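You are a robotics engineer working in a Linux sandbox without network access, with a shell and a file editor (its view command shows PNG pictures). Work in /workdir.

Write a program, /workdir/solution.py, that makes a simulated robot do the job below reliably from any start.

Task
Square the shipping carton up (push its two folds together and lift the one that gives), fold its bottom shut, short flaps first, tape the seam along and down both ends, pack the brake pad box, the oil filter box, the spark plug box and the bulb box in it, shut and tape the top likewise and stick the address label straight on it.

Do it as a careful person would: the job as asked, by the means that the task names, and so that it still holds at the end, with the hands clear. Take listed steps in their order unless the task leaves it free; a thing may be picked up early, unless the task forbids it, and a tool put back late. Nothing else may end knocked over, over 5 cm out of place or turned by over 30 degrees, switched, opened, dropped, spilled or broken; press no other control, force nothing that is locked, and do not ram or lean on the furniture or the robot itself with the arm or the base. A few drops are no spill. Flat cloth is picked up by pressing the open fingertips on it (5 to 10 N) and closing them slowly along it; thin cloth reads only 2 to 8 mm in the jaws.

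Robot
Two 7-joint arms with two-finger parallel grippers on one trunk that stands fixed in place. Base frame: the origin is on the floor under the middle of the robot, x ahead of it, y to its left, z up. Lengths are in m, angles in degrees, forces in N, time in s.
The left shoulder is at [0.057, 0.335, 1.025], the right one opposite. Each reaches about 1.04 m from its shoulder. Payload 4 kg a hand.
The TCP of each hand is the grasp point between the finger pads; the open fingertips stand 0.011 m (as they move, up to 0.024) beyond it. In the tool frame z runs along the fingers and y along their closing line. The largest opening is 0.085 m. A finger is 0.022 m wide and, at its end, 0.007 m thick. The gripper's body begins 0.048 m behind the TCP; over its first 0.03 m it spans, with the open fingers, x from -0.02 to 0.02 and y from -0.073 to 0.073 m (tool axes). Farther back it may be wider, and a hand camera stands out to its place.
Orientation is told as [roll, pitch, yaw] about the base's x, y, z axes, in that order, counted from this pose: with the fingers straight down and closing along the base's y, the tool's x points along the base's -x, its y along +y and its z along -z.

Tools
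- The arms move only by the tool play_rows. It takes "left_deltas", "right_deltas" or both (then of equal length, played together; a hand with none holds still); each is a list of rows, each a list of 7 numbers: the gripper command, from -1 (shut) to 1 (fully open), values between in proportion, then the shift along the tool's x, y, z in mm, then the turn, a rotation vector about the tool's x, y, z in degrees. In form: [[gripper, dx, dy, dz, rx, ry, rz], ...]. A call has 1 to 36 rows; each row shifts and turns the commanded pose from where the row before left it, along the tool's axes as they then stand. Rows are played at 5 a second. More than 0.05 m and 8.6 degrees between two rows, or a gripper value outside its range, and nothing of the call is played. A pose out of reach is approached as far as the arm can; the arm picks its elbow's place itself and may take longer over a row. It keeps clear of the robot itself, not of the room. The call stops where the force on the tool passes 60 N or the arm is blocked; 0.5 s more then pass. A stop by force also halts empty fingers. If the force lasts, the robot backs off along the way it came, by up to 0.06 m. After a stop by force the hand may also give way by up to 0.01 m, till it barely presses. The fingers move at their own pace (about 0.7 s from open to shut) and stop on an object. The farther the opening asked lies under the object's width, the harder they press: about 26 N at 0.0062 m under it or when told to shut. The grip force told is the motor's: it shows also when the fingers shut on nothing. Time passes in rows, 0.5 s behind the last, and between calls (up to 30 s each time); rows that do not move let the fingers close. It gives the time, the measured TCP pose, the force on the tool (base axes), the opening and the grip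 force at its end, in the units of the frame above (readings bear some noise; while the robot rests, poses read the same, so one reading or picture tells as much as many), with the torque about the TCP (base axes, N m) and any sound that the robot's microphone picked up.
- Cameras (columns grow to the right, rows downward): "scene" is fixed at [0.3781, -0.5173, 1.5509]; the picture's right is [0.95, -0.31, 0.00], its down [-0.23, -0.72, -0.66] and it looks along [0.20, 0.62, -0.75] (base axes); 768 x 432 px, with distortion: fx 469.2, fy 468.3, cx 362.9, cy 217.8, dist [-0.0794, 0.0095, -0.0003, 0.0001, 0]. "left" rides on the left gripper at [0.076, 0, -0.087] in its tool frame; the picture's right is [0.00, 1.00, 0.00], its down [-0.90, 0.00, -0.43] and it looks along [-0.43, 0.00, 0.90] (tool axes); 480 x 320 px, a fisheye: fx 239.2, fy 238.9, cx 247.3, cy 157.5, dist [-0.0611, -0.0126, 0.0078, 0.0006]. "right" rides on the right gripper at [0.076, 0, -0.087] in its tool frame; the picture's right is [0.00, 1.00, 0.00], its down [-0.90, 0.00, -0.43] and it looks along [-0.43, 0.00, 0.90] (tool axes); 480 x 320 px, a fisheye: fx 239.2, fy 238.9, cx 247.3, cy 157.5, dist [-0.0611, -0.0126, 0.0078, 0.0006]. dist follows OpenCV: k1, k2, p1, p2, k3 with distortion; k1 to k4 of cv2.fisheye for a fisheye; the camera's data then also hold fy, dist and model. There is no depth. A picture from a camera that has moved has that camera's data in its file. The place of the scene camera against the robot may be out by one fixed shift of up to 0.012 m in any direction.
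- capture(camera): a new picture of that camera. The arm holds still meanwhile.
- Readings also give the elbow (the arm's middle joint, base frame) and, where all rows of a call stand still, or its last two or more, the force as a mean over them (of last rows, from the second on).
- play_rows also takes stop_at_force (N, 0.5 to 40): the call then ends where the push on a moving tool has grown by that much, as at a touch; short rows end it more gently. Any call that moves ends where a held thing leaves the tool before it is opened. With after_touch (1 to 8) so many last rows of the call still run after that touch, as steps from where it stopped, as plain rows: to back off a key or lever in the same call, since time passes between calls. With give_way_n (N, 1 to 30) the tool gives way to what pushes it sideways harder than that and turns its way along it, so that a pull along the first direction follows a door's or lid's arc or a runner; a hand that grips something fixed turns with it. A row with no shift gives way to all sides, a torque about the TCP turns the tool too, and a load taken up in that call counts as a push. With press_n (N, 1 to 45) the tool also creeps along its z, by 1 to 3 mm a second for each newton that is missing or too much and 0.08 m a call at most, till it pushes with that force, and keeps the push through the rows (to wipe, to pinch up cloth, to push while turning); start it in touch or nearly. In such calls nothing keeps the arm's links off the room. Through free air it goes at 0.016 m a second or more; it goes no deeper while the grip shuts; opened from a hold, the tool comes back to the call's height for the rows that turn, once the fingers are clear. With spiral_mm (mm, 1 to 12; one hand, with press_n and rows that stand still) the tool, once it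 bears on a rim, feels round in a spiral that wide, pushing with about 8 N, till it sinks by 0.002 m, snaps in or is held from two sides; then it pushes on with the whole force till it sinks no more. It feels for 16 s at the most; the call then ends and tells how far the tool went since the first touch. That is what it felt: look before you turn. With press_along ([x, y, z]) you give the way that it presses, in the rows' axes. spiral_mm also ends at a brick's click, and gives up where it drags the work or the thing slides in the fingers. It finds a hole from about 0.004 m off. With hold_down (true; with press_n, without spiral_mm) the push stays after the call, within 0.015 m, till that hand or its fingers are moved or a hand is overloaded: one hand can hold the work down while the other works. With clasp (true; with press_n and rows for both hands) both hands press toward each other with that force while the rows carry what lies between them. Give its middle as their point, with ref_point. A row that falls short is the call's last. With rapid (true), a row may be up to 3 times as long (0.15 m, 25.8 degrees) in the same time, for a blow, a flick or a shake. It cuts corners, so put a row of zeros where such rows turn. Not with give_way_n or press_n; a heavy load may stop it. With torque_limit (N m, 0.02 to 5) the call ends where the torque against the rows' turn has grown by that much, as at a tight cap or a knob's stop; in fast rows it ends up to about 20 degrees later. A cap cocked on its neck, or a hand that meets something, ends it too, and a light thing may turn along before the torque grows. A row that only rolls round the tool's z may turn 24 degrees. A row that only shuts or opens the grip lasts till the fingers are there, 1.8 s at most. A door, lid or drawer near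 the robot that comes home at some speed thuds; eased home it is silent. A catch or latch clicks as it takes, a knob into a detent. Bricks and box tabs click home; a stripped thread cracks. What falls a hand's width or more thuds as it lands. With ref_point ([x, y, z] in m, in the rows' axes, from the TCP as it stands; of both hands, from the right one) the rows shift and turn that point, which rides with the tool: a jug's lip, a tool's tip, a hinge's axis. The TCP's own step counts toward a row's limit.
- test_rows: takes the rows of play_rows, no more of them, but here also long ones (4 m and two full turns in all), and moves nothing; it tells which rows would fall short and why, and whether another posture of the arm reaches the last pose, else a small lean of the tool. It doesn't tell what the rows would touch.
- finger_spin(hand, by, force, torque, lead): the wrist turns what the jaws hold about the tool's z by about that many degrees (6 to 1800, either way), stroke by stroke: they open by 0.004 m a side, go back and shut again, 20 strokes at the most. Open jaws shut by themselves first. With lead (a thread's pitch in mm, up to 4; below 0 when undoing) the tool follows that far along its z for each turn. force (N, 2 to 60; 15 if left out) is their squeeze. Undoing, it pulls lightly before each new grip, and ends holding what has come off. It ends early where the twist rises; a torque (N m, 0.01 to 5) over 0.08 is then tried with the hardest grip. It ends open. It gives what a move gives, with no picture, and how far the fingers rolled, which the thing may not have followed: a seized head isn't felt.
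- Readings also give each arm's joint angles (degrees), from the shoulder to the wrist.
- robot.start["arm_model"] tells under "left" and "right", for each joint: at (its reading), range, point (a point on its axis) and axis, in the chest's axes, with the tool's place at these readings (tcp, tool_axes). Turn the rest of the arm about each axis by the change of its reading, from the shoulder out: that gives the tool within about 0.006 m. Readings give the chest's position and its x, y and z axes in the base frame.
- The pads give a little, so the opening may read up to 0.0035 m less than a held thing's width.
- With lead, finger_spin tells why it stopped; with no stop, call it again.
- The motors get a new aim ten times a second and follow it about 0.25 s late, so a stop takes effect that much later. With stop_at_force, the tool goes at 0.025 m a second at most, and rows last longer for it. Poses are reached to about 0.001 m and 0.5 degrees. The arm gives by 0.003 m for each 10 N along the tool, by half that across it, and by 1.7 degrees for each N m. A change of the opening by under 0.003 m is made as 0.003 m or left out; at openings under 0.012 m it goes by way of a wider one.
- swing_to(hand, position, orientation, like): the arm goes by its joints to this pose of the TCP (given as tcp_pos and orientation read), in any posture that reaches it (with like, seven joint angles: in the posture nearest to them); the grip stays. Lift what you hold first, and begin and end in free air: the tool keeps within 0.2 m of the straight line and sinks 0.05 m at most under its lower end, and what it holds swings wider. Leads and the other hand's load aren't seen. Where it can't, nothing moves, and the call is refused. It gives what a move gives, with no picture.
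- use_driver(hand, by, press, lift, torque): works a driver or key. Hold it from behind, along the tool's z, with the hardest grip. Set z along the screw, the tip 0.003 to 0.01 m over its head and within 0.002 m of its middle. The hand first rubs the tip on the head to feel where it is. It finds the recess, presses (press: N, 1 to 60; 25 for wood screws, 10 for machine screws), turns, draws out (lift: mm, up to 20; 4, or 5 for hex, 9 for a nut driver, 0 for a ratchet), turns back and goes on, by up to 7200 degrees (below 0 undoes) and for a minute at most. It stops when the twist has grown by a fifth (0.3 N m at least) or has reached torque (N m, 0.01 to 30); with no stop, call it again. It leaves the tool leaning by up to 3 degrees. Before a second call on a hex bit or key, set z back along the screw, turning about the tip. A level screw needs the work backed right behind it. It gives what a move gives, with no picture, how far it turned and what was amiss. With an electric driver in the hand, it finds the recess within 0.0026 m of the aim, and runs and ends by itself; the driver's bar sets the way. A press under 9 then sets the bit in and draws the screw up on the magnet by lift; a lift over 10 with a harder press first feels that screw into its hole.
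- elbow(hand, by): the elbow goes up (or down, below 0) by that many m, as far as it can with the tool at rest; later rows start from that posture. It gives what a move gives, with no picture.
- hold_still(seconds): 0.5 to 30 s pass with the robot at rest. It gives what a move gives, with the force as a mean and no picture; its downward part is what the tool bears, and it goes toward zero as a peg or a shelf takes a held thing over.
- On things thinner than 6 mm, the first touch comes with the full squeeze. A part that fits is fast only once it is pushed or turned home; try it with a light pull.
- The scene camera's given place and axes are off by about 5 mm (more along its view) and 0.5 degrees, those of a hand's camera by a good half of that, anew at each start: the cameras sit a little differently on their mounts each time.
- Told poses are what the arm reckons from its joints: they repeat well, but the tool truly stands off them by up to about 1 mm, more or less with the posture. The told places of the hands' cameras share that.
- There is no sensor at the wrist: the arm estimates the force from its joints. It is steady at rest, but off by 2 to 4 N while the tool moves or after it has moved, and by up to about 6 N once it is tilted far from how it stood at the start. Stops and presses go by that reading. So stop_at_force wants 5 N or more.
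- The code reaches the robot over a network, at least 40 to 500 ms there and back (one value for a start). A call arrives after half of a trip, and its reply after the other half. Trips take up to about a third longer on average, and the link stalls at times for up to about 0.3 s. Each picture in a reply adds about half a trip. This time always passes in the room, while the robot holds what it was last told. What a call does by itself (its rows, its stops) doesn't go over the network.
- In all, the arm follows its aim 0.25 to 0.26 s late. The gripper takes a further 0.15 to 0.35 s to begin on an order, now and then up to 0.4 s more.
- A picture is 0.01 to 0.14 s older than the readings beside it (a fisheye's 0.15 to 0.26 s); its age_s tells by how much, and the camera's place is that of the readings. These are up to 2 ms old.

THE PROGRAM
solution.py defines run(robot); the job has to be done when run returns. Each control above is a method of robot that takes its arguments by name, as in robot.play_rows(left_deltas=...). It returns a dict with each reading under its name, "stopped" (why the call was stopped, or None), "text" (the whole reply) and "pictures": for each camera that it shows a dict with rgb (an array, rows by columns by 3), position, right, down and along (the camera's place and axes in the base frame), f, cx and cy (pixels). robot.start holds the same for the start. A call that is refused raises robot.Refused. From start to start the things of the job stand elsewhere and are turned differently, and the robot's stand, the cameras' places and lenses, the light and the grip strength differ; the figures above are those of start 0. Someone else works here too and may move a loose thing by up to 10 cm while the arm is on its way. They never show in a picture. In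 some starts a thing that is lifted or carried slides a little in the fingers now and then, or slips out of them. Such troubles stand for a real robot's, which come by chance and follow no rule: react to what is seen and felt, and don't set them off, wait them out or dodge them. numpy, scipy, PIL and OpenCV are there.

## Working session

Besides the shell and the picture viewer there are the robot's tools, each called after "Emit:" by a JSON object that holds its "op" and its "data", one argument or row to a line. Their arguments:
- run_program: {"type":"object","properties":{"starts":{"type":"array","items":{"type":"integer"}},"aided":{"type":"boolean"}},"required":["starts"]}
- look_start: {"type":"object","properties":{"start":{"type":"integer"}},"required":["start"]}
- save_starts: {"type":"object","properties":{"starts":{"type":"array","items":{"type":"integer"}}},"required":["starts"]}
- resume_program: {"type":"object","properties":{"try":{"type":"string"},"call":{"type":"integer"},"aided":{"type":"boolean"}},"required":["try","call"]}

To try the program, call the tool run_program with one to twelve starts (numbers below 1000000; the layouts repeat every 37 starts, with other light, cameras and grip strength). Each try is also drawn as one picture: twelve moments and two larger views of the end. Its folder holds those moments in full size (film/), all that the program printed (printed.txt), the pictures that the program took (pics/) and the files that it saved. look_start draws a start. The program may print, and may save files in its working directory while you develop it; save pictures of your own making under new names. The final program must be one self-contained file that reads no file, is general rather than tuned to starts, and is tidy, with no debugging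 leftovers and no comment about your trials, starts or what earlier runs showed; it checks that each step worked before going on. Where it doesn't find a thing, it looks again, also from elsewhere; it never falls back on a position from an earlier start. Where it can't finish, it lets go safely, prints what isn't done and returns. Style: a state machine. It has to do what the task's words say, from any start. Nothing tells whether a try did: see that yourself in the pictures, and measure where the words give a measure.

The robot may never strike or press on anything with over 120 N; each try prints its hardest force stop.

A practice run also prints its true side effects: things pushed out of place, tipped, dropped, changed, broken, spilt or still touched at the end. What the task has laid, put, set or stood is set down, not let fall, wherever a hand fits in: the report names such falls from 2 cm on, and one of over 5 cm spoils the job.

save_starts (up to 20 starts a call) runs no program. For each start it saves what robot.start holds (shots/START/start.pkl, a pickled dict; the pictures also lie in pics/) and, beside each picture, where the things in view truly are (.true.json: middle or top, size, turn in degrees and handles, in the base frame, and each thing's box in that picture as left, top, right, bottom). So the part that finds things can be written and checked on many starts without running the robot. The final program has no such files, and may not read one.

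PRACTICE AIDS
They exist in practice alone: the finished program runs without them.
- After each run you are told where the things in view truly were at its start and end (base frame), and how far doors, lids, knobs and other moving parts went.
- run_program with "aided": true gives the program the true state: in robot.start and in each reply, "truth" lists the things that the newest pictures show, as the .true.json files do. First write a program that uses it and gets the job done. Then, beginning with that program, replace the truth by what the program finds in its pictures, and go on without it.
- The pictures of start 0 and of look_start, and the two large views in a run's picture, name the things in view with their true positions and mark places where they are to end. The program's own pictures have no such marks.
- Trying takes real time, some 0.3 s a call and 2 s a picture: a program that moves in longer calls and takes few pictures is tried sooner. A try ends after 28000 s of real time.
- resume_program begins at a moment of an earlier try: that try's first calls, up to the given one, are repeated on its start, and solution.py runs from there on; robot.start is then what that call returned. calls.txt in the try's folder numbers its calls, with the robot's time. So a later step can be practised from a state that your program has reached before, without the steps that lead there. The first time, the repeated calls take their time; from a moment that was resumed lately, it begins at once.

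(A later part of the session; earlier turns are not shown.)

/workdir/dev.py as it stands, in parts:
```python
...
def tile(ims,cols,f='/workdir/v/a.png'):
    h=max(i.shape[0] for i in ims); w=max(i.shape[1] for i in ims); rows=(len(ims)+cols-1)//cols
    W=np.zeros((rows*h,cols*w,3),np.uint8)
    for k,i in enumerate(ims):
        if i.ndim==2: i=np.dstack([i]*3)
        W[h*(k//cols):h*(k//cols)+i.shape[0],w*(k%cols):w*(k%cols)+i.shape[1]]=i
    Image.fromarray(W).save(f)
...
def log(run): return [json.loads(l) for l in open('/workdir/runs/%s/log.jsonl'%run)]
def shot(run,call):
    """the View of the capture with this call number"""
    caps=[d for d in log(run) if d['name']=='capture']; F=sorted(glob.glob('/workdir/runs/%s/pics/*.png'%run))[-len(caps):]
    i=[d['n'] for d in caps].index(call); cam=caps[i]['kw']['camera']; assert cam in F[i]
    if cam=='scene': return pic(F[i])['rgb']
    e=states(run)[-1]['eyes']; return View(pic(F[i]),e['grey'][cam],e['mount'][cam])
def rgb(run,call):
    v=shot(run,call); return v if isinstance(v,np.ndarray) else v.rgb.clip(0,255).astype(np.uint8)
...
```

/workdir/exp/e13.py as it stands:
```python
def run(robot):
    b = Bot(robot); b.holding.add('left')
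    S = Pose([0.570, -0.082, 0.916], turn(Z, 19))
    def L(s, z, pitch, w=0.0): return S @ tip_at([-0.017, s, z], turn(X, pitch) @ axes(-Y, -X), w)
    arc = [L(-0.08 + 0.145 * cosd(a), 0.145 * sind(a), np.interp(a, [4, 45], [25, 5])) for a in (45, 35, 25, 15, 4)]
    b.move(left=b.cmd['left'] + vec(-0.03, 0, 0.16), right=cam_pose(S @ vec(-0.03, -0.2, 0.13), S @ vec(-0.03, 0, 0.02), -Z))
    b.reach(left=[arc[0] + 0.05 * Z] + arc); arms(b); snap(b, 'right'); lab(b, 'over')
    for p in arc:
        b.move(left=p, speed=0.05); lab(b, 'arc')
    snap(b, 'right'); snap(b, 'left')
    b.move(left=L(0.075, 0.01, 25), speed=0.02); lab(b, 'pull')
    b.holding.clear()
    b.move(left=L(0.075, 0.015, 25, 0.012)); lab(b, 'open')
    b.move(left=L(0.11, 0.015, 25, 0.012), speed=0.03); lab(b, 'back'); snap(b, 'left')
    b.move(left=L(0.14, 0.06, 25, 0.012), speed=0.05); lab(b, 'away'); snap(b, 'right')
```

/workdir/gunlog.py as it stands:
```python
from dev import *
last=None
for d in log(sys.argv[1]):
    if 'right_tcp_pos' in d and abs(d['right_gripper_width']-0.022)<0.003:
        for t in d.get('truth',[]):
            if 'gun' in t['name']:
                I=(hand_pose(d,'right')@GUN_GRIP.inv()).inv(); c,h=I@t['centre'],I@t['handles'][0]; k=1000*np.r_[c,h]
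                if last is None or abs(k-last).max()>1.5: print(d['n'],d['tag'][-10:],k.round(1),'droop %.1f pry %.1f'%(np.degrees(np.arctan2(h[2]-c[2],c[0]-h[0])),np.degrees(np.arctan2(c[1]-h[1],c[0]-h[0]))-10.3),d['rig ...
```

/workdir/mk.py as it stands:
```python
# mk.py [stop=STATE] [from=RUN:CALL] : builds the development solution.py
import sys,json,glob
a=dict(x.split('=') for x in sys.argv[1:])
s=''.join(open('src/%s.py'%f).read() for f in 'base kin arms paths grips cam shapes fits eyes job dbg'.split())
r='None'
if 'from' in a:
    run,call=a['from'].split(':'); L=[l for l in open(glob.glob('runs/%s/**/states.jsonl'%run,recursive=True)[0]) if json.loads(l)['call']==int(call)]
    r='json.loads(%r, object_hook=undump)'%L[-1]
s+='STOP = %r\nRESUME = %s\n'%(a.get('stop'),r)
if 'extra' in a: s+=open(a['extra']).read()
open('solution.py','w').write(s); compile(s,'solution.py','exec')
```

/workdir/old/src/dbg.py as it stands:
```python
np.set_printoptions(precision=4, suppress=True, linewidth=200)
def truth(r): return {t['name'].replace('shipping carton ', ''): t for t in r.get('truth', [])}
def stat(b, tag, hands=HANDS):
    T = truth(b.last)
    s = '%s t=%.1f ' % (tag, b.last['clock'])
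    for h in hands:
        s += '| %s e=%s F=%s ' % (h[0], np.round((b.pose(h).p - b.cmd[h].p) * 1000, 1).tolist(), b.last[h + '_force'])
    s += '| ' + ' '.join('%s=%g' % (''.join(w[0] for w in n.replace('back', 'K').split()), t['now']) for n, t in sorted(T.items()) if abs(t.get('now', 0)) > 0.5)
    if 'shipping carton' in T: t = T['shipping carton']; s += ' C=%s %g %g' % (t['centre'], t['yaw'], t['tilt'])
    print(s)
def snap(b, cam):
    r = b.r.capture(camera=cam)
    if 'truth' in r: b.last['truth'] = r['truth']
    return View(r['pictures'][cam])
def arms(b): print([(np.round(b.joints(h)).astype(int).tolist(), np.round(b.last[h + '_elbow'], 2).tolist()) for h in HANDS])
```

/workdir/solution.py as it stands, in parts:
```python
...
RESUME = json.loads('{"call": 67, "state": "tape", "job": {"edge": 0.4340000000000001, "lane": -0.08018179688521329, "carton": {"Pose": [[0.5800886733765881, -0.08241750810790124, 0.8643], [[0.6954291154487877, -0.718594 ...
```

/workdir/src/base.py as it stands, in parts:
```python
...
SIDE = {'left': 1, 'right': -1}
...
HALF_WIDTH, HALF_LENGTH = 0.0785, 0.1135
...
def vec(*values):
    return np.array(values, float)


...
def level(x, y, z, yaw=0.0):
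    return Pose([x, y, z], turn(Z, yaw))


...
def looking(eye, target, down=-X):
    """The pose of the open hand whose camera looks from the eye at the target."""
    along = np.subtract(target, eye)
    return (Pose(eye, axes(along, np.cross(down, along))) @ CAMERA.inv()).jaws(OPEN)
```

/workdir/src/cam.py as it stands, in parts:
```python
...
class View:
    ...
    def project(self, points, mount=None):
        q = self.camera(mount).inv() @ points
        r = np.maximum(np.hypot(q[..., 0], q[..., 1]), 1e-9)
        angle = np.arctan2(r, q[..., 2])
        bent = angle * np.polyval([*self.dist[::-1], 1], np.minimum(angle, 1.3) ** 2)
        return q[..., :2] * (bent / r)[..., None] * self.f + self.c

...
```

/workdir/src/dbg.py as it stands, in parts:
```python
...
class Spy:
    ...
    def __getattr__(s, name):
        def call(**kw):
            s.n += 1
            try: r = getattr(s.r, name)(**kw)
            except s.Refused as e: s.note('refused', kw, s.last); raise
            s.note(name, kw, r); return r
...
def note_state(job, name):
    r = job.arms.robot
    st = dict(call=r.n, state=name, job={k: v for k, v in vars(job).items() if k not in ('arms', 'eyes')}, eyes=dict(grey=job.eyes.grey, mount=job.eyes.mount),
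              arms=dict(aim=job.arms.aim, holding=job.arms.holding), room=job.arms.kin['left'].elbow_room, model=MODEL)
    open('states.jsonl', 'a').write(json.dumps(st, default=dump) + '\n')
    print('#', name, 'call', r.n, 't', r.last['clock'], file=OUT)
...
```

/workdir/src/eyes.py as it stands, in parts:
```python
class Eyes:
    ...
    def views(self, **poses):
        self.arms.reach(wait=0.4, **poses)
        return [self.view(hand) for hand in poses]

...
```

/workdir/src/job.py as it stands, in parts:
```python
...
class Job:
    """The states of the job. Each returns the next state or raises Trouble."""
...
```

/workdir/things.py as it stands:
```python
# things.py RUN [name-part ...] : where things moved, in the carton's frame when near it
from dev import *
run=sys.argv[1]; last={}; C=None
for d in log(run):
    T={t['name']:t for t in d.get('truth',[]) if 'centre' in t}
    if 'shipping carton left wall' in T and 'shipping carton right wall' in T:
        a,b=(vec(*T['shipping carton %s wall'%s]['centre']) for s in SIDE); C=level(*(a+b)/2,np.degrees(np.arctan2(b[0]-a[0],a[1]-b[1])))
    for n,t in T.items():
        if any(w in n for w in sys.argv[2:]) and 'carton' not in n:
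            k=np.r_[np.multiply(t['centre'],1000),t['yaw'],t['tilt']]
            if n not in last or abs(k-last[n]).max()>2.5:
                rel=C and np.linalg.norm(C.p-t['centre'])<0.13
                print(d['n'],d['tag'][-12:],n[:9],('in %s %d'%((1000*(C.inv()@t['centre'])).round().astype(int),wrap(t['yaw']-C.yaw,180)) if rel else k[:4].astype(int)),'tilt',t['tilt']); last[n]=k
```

View /workdir/v/a.png

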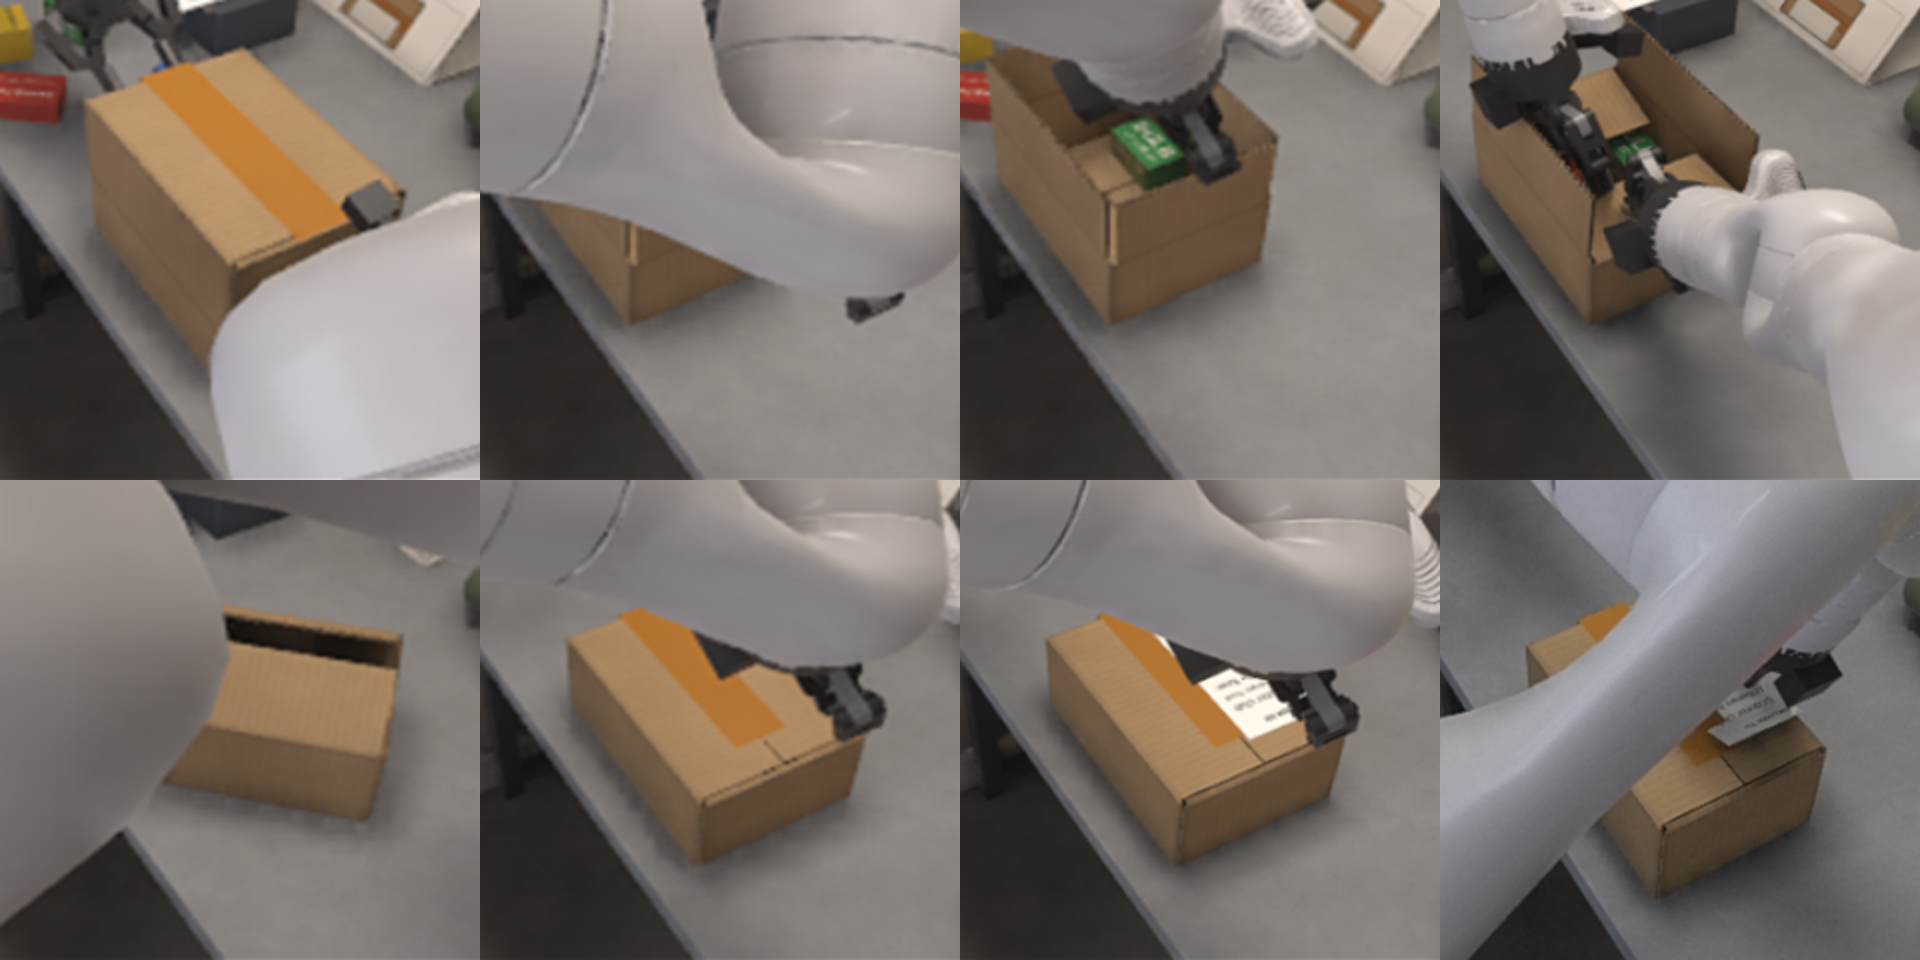

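```bash
cd /workdir && for r in 045_start17 045_start19 045_start32 047_start5; do echo $r; python3 gunlog.py $r; done; cat > x.py <<'E'
def x(self):
    c = self.carton
    for out, up in ((0.12, 0.17), (0.17, 0.13), (0.2, 0.08)):
        self.eyes.views(**{h: looking(c @ vec(0, s * (HALF_LENGTH + out), up), c @ vec(0, s * HALF_LENGTH, -0.04)) for h, s in SIDE.items()})
    note_state(self, 'x')
Job.x = x; RESUME['state'] = 'x'
E
python3 mk.py from=048_start5:301 extra=x.py
```

```text
045_start17
66 e_gun:1060 [-138.7   51.1   -0.2 -233.    33.8    0.1] droop 0.1 pry 0.1 19.8
67 e_gun:1062 [-136.4   51.    -7.  -228.5   34.1   10. ] droop 10.4 pry 0.0 19.7
75 tape:1080 [-138.5   49.9   -2.8 -232.1   33.3    3.6] droop 3.9 pry -0.2 19.8
77 tape:1081 [-140.7   52.1   -0.6 -234.1   31.6   -0.1] droop 0.3 pry 2.1 19.4
81 tape:1085 [-138.    50.     4.  -231.6   34.1   -8. ] droop -7.3 pry -0.7 19.6
91 tape:1087 [-134.7   51.1   -7.1 -225.9   33.9   10.4] droop 10.9 pry 0.4 19.7
94 tape:1088 [-136.3   51.    -1.1 -229.4   34.1   -0.6] droop 0.3 pry -0.0 19.1
045_start19
76 e_gun:1060 [-136.4   51.     0.2 -229.6   34.6    0.4] droop 0.1 pry -0.3 38.6
78 tape:1069 [-136.1   51.    -0.9 -229.5   33.9    2. ] droop 1.8 pry 0.1 38.8
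80 tape:1071 [-137.7   51.5   -1.2 -231.2   34.8    0.9] droop 1.3 pry -0.2 38.9
82 tape:1071 [-137.4   49.9   -2.  -230.9   33.     1.5] droop 2.1 pry -0.1 38.6
87 tape:1079 [-139.    49.4   -1.4 -232.6   34.1   -0.9] droop 0.3 pry -1.0 39.2
90 tape:1081 [-140.5   50.8   -0.5 -233.8   31.9   -1.9] droop -0.9 pry 1.2 38.9
91 tape:1082 [-139.7   49.3   -0.3 -232.8   32.9   -2. ] droop -1.1 pry -0.3 38.9
97 tape:1087 [-136.8   51.1    0.2 -230.1   33.8    0.3] droop 0.1 pry 0.2 38.6
045_start32
73 e_gun:1060 [-137.8   51.1    0.8 -231.5   34.4    0.9] droop 0.1 pry -0.2 36.7
77 tape:1071 [-139.3   51.9   -1.7 -232.3   34.4    2.5] droop 2.6 pry 0.4 36.5
79 tape:1071 [-139.7   50.5   -1.7 -233.1   32.8    2.2] droop 2.4 pry 0.5 36.5
84 tape:1079 [-139.4   50.4   -0.5 -233.2   33.4   -0.2] droop 0.2 pry -0.0 36.5
91 tape:1085 [-145.6   50.2    6.1 -237.1   35.2  -15.1] droop -13.0 pry -1.0 36.4
92 tape:1086 [-145.2   50.5    5.3 -236.6   33.2  -15. ] droop -12.5 pry 0.4 36.2
93 tape:1087 [-143.4   51.     7.  -235.    34.5  -13.7] droop -12.7 pry -0.1 36.6
95 tape:1088 [-141.2   51.4    3.1 -234.2   33.9   -5.7] droop -5.4 pry 0.3 36.8
047_start5
66 e_gun:1062 [-140.8   50.2    0.4 -233.9   33.7    0.8] droop 0.2 pry -0.2 41.3
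80 tape:1084 [-140.2   51.1    1.4 -234.2   34.5   -1.9] droop -2.0 pry -0.3 40.2
```

Emit:
{"op": "resume_program", "data": {
  "try": "048_start5",
  "call": 301,
  "aided": true
}}

```text
refused: call: 1 to 299 in that try
```

```bash
cd /workdir && cat > t.py <<'E'
from dev import *
C=[d['n'] for d in log('049_start5') if d['name']=='capture']; print(C)
tile([rgb('049_start5',c) for c in C[::2]+C[1::2]],len(C)//2)
E
python3 t.py
```

```text
Traceback (most recent call last):
  File "/workdir/t.py", line 2, in <module>
    C=[d['n'] for d in log('049_start5') if d['name']=='capture']; print(C)
                       ~~~^^^^^^^^^^^^^^
  File "/workdir/dev.py", line 33, in log
    def log(run): return [json.loads(l) for l in open('/workdir/runs/%s/log.jsonl'%run)]
                                                 ~~~~^^^^^^^^^^^^^^^^^^^^^^^^^^^^^^^^^^
FileNotFoundError: [Errno 2] No such file or directory: '/workdir/runs/049_start5/log.jsonl'
```

View /workdir/v/a.png

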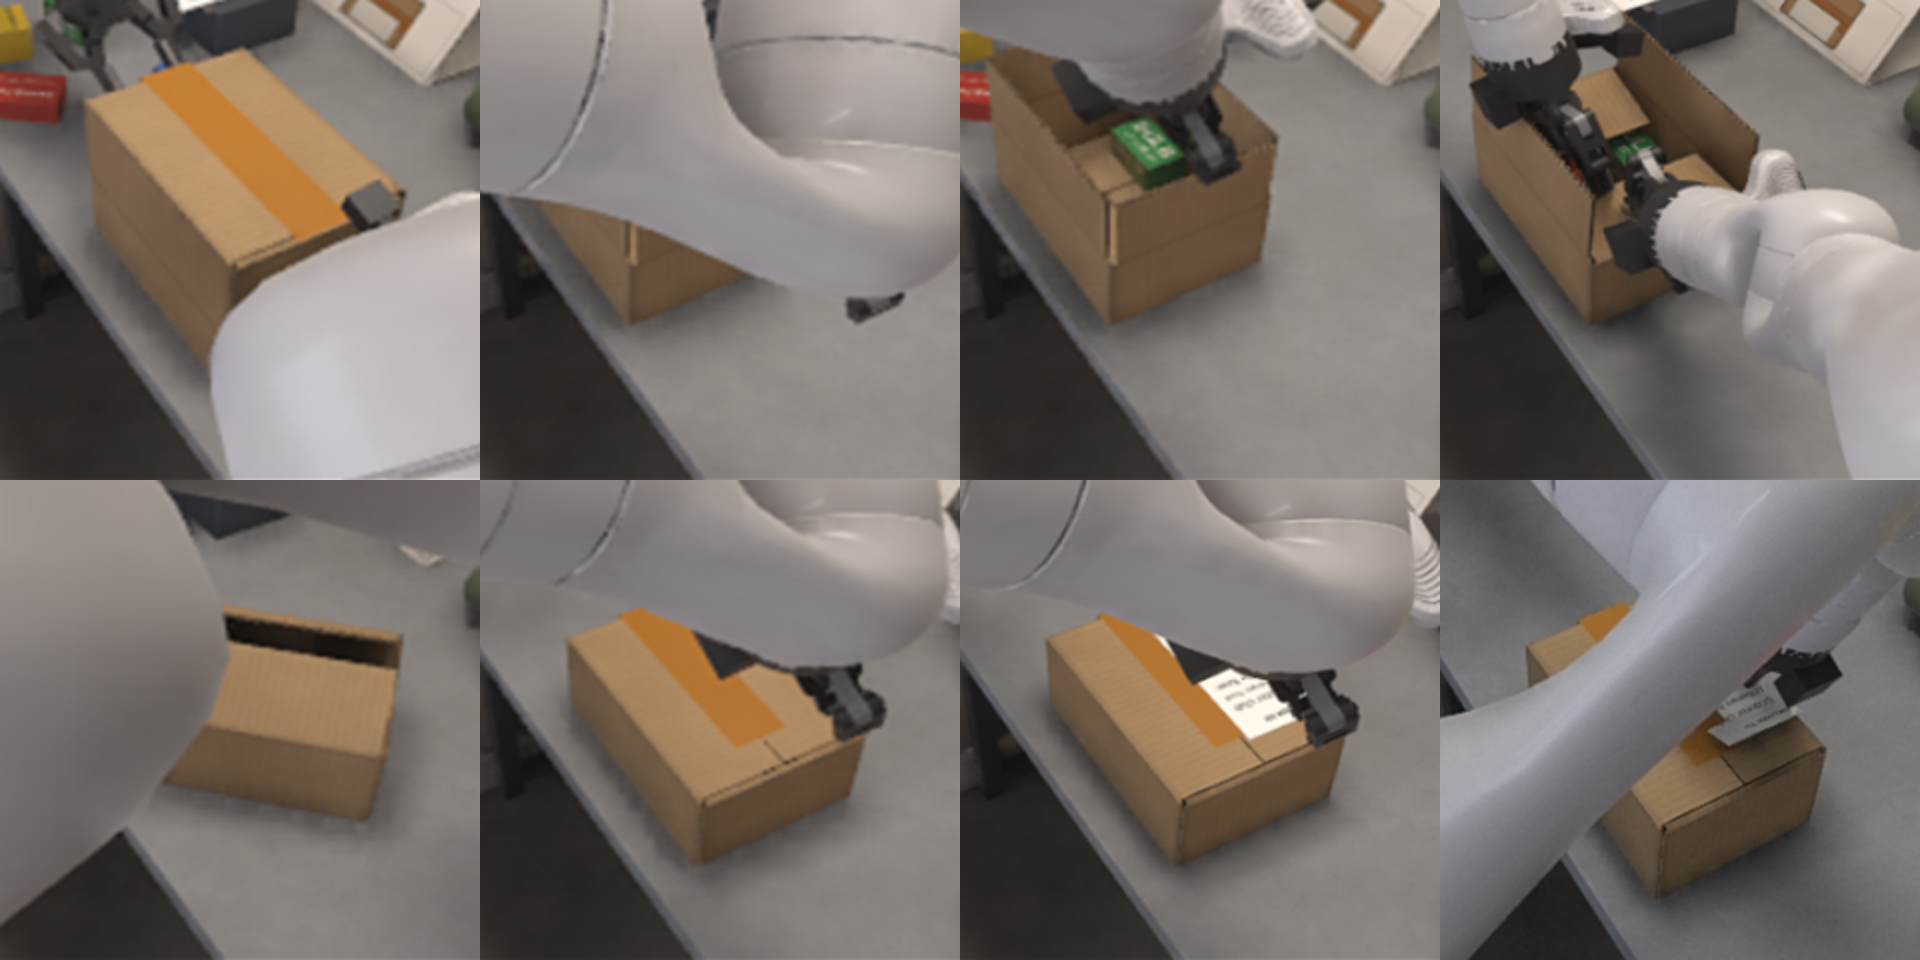

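```bash
cd /workdir && sed -i "s/except s.Refused as e: s.note('refused', kw, s.last); raise/except s.Refused as e: s.n -= 1; s.note('refused', kw, s.last); raise/" src/dbg.py && python3 mk.py from=048_start5:301 extra=x.py
```

```text
(no output)
```

Emit:
{"op": "resume_program", "data": {
  "try": "048_start5",
  "call": 299,
  "aided": true
}}

```text
start 5: the program ran to its end; ended at 707 s after 10 calls; force stops 5, the hardest at 134 N; side effects: pk label is still touched; pk pads is still touched; pk label does not stay where it was left; picture: runs/049_start5/film.png
truly, at the start (base frame, m): shipping carton middle [0.615, 0.01, 0.742], turned -90.0 degrees; brake pad box middle [0.491, 0.229, 0.755], turned 143.0 degrees; shipping carton inside top [0.572, 0.01, 0.818], turned -90.0 degrees; oil filter box middle [0.52, 0.335, 0.764], turned -102.0 degrees; spark plug box middle [0.605, 0.215, 0.753], turned -90.0 degrees; bulb box middle [0.61, 0.335, 0.759], turned -81.0 degrees; address label middle [0.762, 0.255, 0.815], turned -90.0 degrees; shipping carton back bottom flap middle [0.528, -0.14, 0.751], turned to 0.0 degrees (shut 90.0, open 0.0); shipping carton right bottom flap middle [0.532, -0.175, 0.744], turned to -0.0 degrees (shut 90.0, open 0.0); shipping carton front bottom flap middle [0.528, 0.01, 0.742], turned to 0.0 degrees (shut 90.0, open 0.0); shipping carton left bottom flap middle [0.532, 0.045, 0.748], turned to 0.0 degrees (shut 90.0, open 0.0); shipping carton back wall middle [0.614, -0.14, 0.751], turned to 178.0 degrees (shut 90.0, open 0.0); shipping carton right wall middle [0.614, -0.175, 0.744], turned to 2.0 degrees (shut 90.0, open 0.0); shipping carton left wall middle [0.615, 0.045, 0.748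], turned to 2.0 degrees (shut 90.0, open 0.0); label feeder middle [0.765, 0.255, 0.777], turned -90.0 degrees; shipping carton back top flap middle [0.701, -0.14, 0.751], turned to 0.0 degrees (shut 90.0, open 0.0)
truly, at the end (base frame, m): shipping carton middle [0.6, -0.027, 0.742], turned 15.0 degrees; brake pad box middle [0.491, 0.229, 0.755], turned 143.0 degrees; shipping carton inside top [0.611, -0.068, 0.818], turned 15.0 degrees; spark plug box middle [0.664, 0.191, 0.753], turned -72.0 degrees; bulb box middle [0.61, 0.335, 0.759], turned -81.0 degrees; address label middle [0.465, 0.094, 0.844], turned 67.0 degrees; shipping carton left top flap middle [0.474, 0.025, 0.819], turned to 1.2 degrees (shut 90.0, open 0.0); shipping carton back top flap middle [0.583, 0.056, 0.883], turned to 18.2 degrees (shut 90.0, open 0.0); shipping carton front top flap middle [0.584, 0.033, 0.777], turned to 68.1 degrees (shut 90.0, open 0.0); shipping carton right top flap middle [0.689, 0.082, 0.818], turned to 0.6 degrees (shut 90.0, open 0.0); shipping carton left wall middle [0.494, -0.055, 0.819], turned to 87.9 degrees (shut 90.0, open 0.0); shipping carton left bottom flap middle [0.543, -0.088, 0.817], turned to 89.7 degrees (shut 90.0, open 0.0); shipping carton back wall middle [0.605, -0.026, 0.895], turned to 92.1 degrees (shut 90.0, open 0.0); shipping carton front bottom flap middle [0.612, -0.074, 0.78], turned to 89.9 degrees (shut 90.0, open 0.0); shipping carton back bottom flap middle [0.617, -0.072, 0.857], turned to 89.9 degrees (shut 90.0, open 0.0); label feeder middle [0.741, 0.255, 0.777], turned -90.0 degrees
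truly, parts that move: shipping carton back bottom flap turns from 90 (shut) to 0 (open) degrees: 0 at the start, 0 to 90.3 on the way, 89.9 at the end; shipping carton right bottom flap turns from 90 (shut) to 0 (open) degrees: -0 at the start, -0 to 90 on the way, 89.7 at the end; shipping carton front bottom flap turns from 90 (shut) to 0 (open) degrees: 0 at the start, 0 to 90.3 on the way, 89.9 at the end; shipping carton left bottom flap turns from 90 (shut) to 0 (open) degrees: 0 at the start, 0 to 90 on the way, 89.7 at the end; shipping carton back wall turns from 90 (shut) to 0 (open) degrees: 178 at the start, 90 to 178 on the way, 92.1 at the end; shipping carton right wall turns from 90 (shut) to 0 (open) degrees: 2 at the start, 2 to 87.9 on the way, 87.9 at the end; shipping carton left wall turns from 90 (shut) to 0 (open) degrees: 2 at the start, 2 to 90 on the way, 87.9 at the end; shipping carton back top flap turns from 90 (shut) to 0 (open) degrees: 0 at the start, -8.6 to 18.2 on the way, 18.2 at the end
TROUBLE 311 stopped (left hand): the force on the tool passed its limit at 134 N (the readings are from after the stop); the commanded pose is now the measured one [('x', 1306), ('views', 860), ('reach', 358)]
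```

```bash
cd /workdir && ls runs | tail -2; python3 t.py
```

```text
048_start5
049_start5
[305, 306, 309, 310]
```

```bash
cd /workdir && nproc; free -g | head -2; cat exp/e11.py | cut -c1-200; for r in 040 041 042; do echo $r; head -c 1300 runs/${r}_start5/printed.txt | cut -c1-170; done; for r in 17 19 32; do echo $r; python3 things.py 045_start$r box label | grep -v "^0 " | grep -v pack; done
```

```text
2
               total        used        free      shared  buff/cache   available
Mem:               3           0           3           0           0           3
def run(robot):
    b = Bot(robot); b.holding.add('right')
    S = Pose([0.570, -0.080, 0.916], turn(Z, 18))
    b.cmd['left'] = b.pose('left') + vec(-0.0024, 0.0014, -0.013)
    b.cmd['right'] = gun(S, -0.05, 0.005, 5)
    def side(z): return S @ touch([0.066, 0.06, z], Z, axes([-0.45, -0.35, -1], X), 0.0)
    b.move(left=[holder(S, 0.095, 0.02, 0.045), side(0.02), side(-0.014)], speed=0.06); stat(b, 'side'); arms(b)
    L = 54
    b.move(right=[gun(S, 0.03, 0.006, 30), gun(S, 0.1135, 0.006, L)], speed=0.05); stat(b, 'top'); rep(b, 'top')
    snap(b, 'scene')
    b.move(right=[gun(S, 0.1135 + 0.009 * sind(a), 0.008 * cosd(a), L) for a in (30, 60, 90)], speed=0.03); stat(b, 'corner')
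    b.move(right=[gun(S, 0.119, -0.02, L)], speed=0.03); stat(b, 'down')
    b.move(right=[gun(S, 0.117, -0.065, L)], speed=0.03); stat(b, 'down'); rep(b, 'down'); arms(b)
    snap(b, 'left')
    for L in (48, 42, 36, 30):
        b.move(right=[gun(S, 0.117 + max(0, 0.026 * cosd(L) - 0.012 - 0.011 * sind(L)), -0.065, L)], speed=0.03); stat(b, 'tilt%d' % L, ['right'])
    snap(b, 'left'); snap(b, 'scene')
040
  ! 232.0 ['heard: snap']
   at 0.21269510675754477 -0.085 10 [0.0, -0.3, -5.0]
again
['stopped', 'text', 'clock', 'left_tcp_pos', 'left_orientation', 'left_force', 'left_wrist_torque', 'left_gripper_width', 'left_grasp_force', 'left_joint angles', 'left_e
  ! 234.3 ['right hand out of reach, approached as far as the arm can: row 7 (row 7: the arm would meet the other arm; short by 0.011 m and 6.0 degrees)']
  ! 236.0 ['heard: rip']
   at 0.119 -0.02 54 [0.4, -0.2, -4.6]
041
Traceback (most recent call last):
  File "solution.py", line 259, in run
    b.reach(right=[H + 0.2 * Z, H]); rep(b, 'over'); arms(b)
    ~~~~~~~^^^^^^^^^^^^^^^^^^^^^^^^
  File "solution.py", line 118, in reach
    if c > best + 1: s.swing(h, path[0], q)
                     ~~~~~~~^^^^^^^^^^^^^^^
  File "solution.py", line 106, in swing
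    s.last = s.r.swing_to(hand=h, position=pose.p.tolist(), orientation=to_rpy(pose.R).tolist(), like=[float(q) for q in like])
             ~~~~~~~~~~~~^^^^^^^^^^^^^^^^^^^^^^^^^^^^^^^^^^^^^^^^^^^^^^^^^^^^^^^^^^^^^^^^^^^^^^^^^^^^^^^^^^^^^^^^^^^^^^^^^^^^^^
Refused: it found no way there; nothing moved
042
  refused it found no way there; nothing moved [-12.  19.   0. 107. -15.  25.  24.]
  refused it found no way there; nothing moved [-39.  29. -47. 106. -63.   0.  -7.]
  swing right 248.2 [-55.  38. -76. 105. -88. -17. -20.] 
  refused it found no way there; nothing moved [-39.  29. -47. 106. -63.   0.  -7.]
  refused it found no way there; nothing moved [-20.  19. -10. 107.  -6.  24.  16.]
  refused it found no way there; nothing moved [-37.  29. -43. 106. -47.   4.  -2.]
  swing right 251.3 [-45.  33. -58. 105. -66.  -5. -13.] 
  swing right 253.1 [-36.  28. -41. 106. -51.   5.   2.] 
  swing right 257.1 [-20.  20. -11. 107.  -3.  24.  13.] 
over droop -0.1 pry -0.3 [-234.   34.   -1.] 0.022 40.9
[([11, 29, -7, 70, 4, 82, -18], [0.26, 0.3, 1.39]), ([-20, 20, -11, 107, -3, 24, 13], [0.19, -0.38, 1.42])]
{'name': 'red tape gun', 'centre': [0.641, -0.395, 0.769], 'size': [0.307, 0.125, 0.058], 'yaw': 0.0, 'tilt': 0, 'foot_top_z': [0.74, 0.798], 'handles': [[0.548, -0.412, 
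  swing left 275.0 [  25.   60.   12.  137.  -20. -102.   75.] 
[([25, 60, 12, 137, -20, -102, 74], [0.39, 0.18, 1.23]), ([22, 40, -12, 74, -19, 23, -23], [0.31, -0.24, 1.35])]
17
19
1 3/survey:844 label fee [ 770  210  777 -118] tilt 0
32
2 3/survey:844 label fee [ 864  201  777 -108] tilt 0
```

```bash
cd /workdir && tail -n 14 exp/e13.py | cut -c1-200; for r in 042 043 044; do echo $r; grep -v "refused\|swing\|^\[\|^{" runs/${r}_start5/printed.txt | head -14 | cut -c1-170; done
```

```text
    b = Bot(robot); b.holding.add('left')
    S = Pose([0.570, -0.082, 0.916], turn(Z, 19))
    def L(s, z, pitch, w=0.0): return S @ tip_at([-0.017, s, z], turn(X, pitch) @ axes(-Y, -X), w)
    arc = [L(-0.08 + 0.145 * cosd(a), 0.145 * sind(a), np.interp(a, [4, 45], [25, 5])) for a in (45, 35, 25, 15, 4)]
    b.move(left=b.cmd['left'] + vec(-0.03, 0, 0.16), right=cam_pose(S @ vec(-0.03, -0.2, 0.13), S @ vec(-0.03, 0, 0.02), -Z))
    b.reach(left=[arc[0] + 0.05 * Z] + arc); arms(b); snap(b, 'right'); lab(b, 'over')
    for p in arc:
        b.move(left=p, speed=0.05); lab(b, 'arc')
    snap(b, 'right'); snap(b, 'left')
    b.move(left=L(0.075, 0.01, 25), speed=0.02); lab(b, 'pull')
    b.holding.clear()
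    b.move(left=L(0.075, 0.015, 25, 0.012)); lab(b, 'open')
    b.move(left=L(0.11, 0.015, 25, 0.012), speed=0.03); lab(b, 'back'); snap(b, 'left')
    b.move(left=L(0.14, 0.06, 25, 0.012), speed=0.05); lab(b, 'away'); snap(b, 'right')
042
over droop -0.1 pry -0.3 [-234.   34.   -1.] 0.022 40.9
043
at ([0.762, 0.255, 0.815], -90.0, 0, [0.072, 0.16, 0.0]) [0.765, 0.255, 0.777] [0.0, 0.9, -2.4] 0.02 0.0
shut ([0.762, 0.255, 0.816], -90.0, 0, [0.072, 0.16, 0.0]) [0.765, 0.255, 0.777] [-0.7, 1.0, 1.0] 0.0004 32.9
up ([0.762, 0.255, 0.819], -90.0, 4, [0.072, 0.16, 0.0]) [0.765, 0.255, 0.777] [1.4, 1.5, -2.4] 0.0004 33.2
up ([0.76, 0.255, 0.829], -90.0, 16, [0.072, 0.16, 0.0]) [0.765, 0.255, 0.777] [0.0, 1.5, -2.0] 0.0004 33.1
up ([0.739, 0.254, 0.866], -90.0, 50, [0.072, 0.16, 0.0]) [0.765, 0.255, 0.777] [-0.7, 1.9, -1.7] 0.0004 32.9
044
over ([0.541, -0.115, 1.018], -161.0, 50, [0.072, 0.16, 0.0]) None [0.7, 1.3, -0.4] 0.0004 32.9
arc ([0.541, -0.114, 0.967], -161.0, 51, [0.072, 0.16, 0.0]) None [0.6, 1.0, 0.2] 0.0004 33.4
arc ([0.539, -0.108, 0.957], -161.0, 40, [0.072, 0.16, 0.0]) None [-0.1, 1.3, 0.3] 0.0004 33.1
arc ([0.537, -0.103, 0.947], -161.0, 30, [0.072, 0.16, 0.0]) None [1.0, 1.2, 0.5] 0.0004 32.8
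arc ([0.535, -0.099, 0.935], -161.0, 19, [0.072, 0.16, 0.0]) None [0.6, 1.0, 0.7] 0.0004 32.6
arc ([0.535, -0.097, 0.922], -161.0, 2, [0.072, 0.16, 0.0]) None [0.3, -0.3, -0.3] 0.0004 33.1
pull ([0.532, -0.087, 0.922], -161.0, 0, [0.072, 0.16, 0.0]) None [-0.5, -0.5, -0.7] 0.0004 33.0
open ([0.531, -0.085, 0.922], -161.0, 0, [0.072, 0.16, 0.0]) None [-0.5, -0.3, -0.8] 0.0121 0.1
back ([0.519, -0.052, 0.922], -161.0, 0, [0.072, 0.16, 0.0]) None [0.2, 0.7, -0.6] 0.0121 0.1
away ([0.498, 0.011, 0.914], -160.0, 0, [0.072, 0.16, 0.0]) None [1.0, -0.4, -1.1] 0.0121 0.0
```

```bash
cd /workdir && cat > t.py <<'E'
from dev import *
def rect(v,frame,xs,ys):
    g=np.stack(np.meshgrid(xs,ys,0),-1)[:,:,0]; px=v.project(frame@g).astype(np.float32)
    return cv2.remap(v.rgb,px[...,0],px[...,1],cv2.INTER_CUBIC).clip(0,255).astype(np.uint8)
v=shot('048_start5',273); im=rect(v,level(0.7637,0.2542,0.815),np.arange(-0.1,0.1,0.00025),np.arange(0.07,-0.07,-0.00025))
for k in range(0,800,40): im[:12,k]=255; im[100:108,k]=(255,0,0)
tile([im,rgb('048_start5',282)],2)
E
python3 t.py
```

```text
(no output)
```

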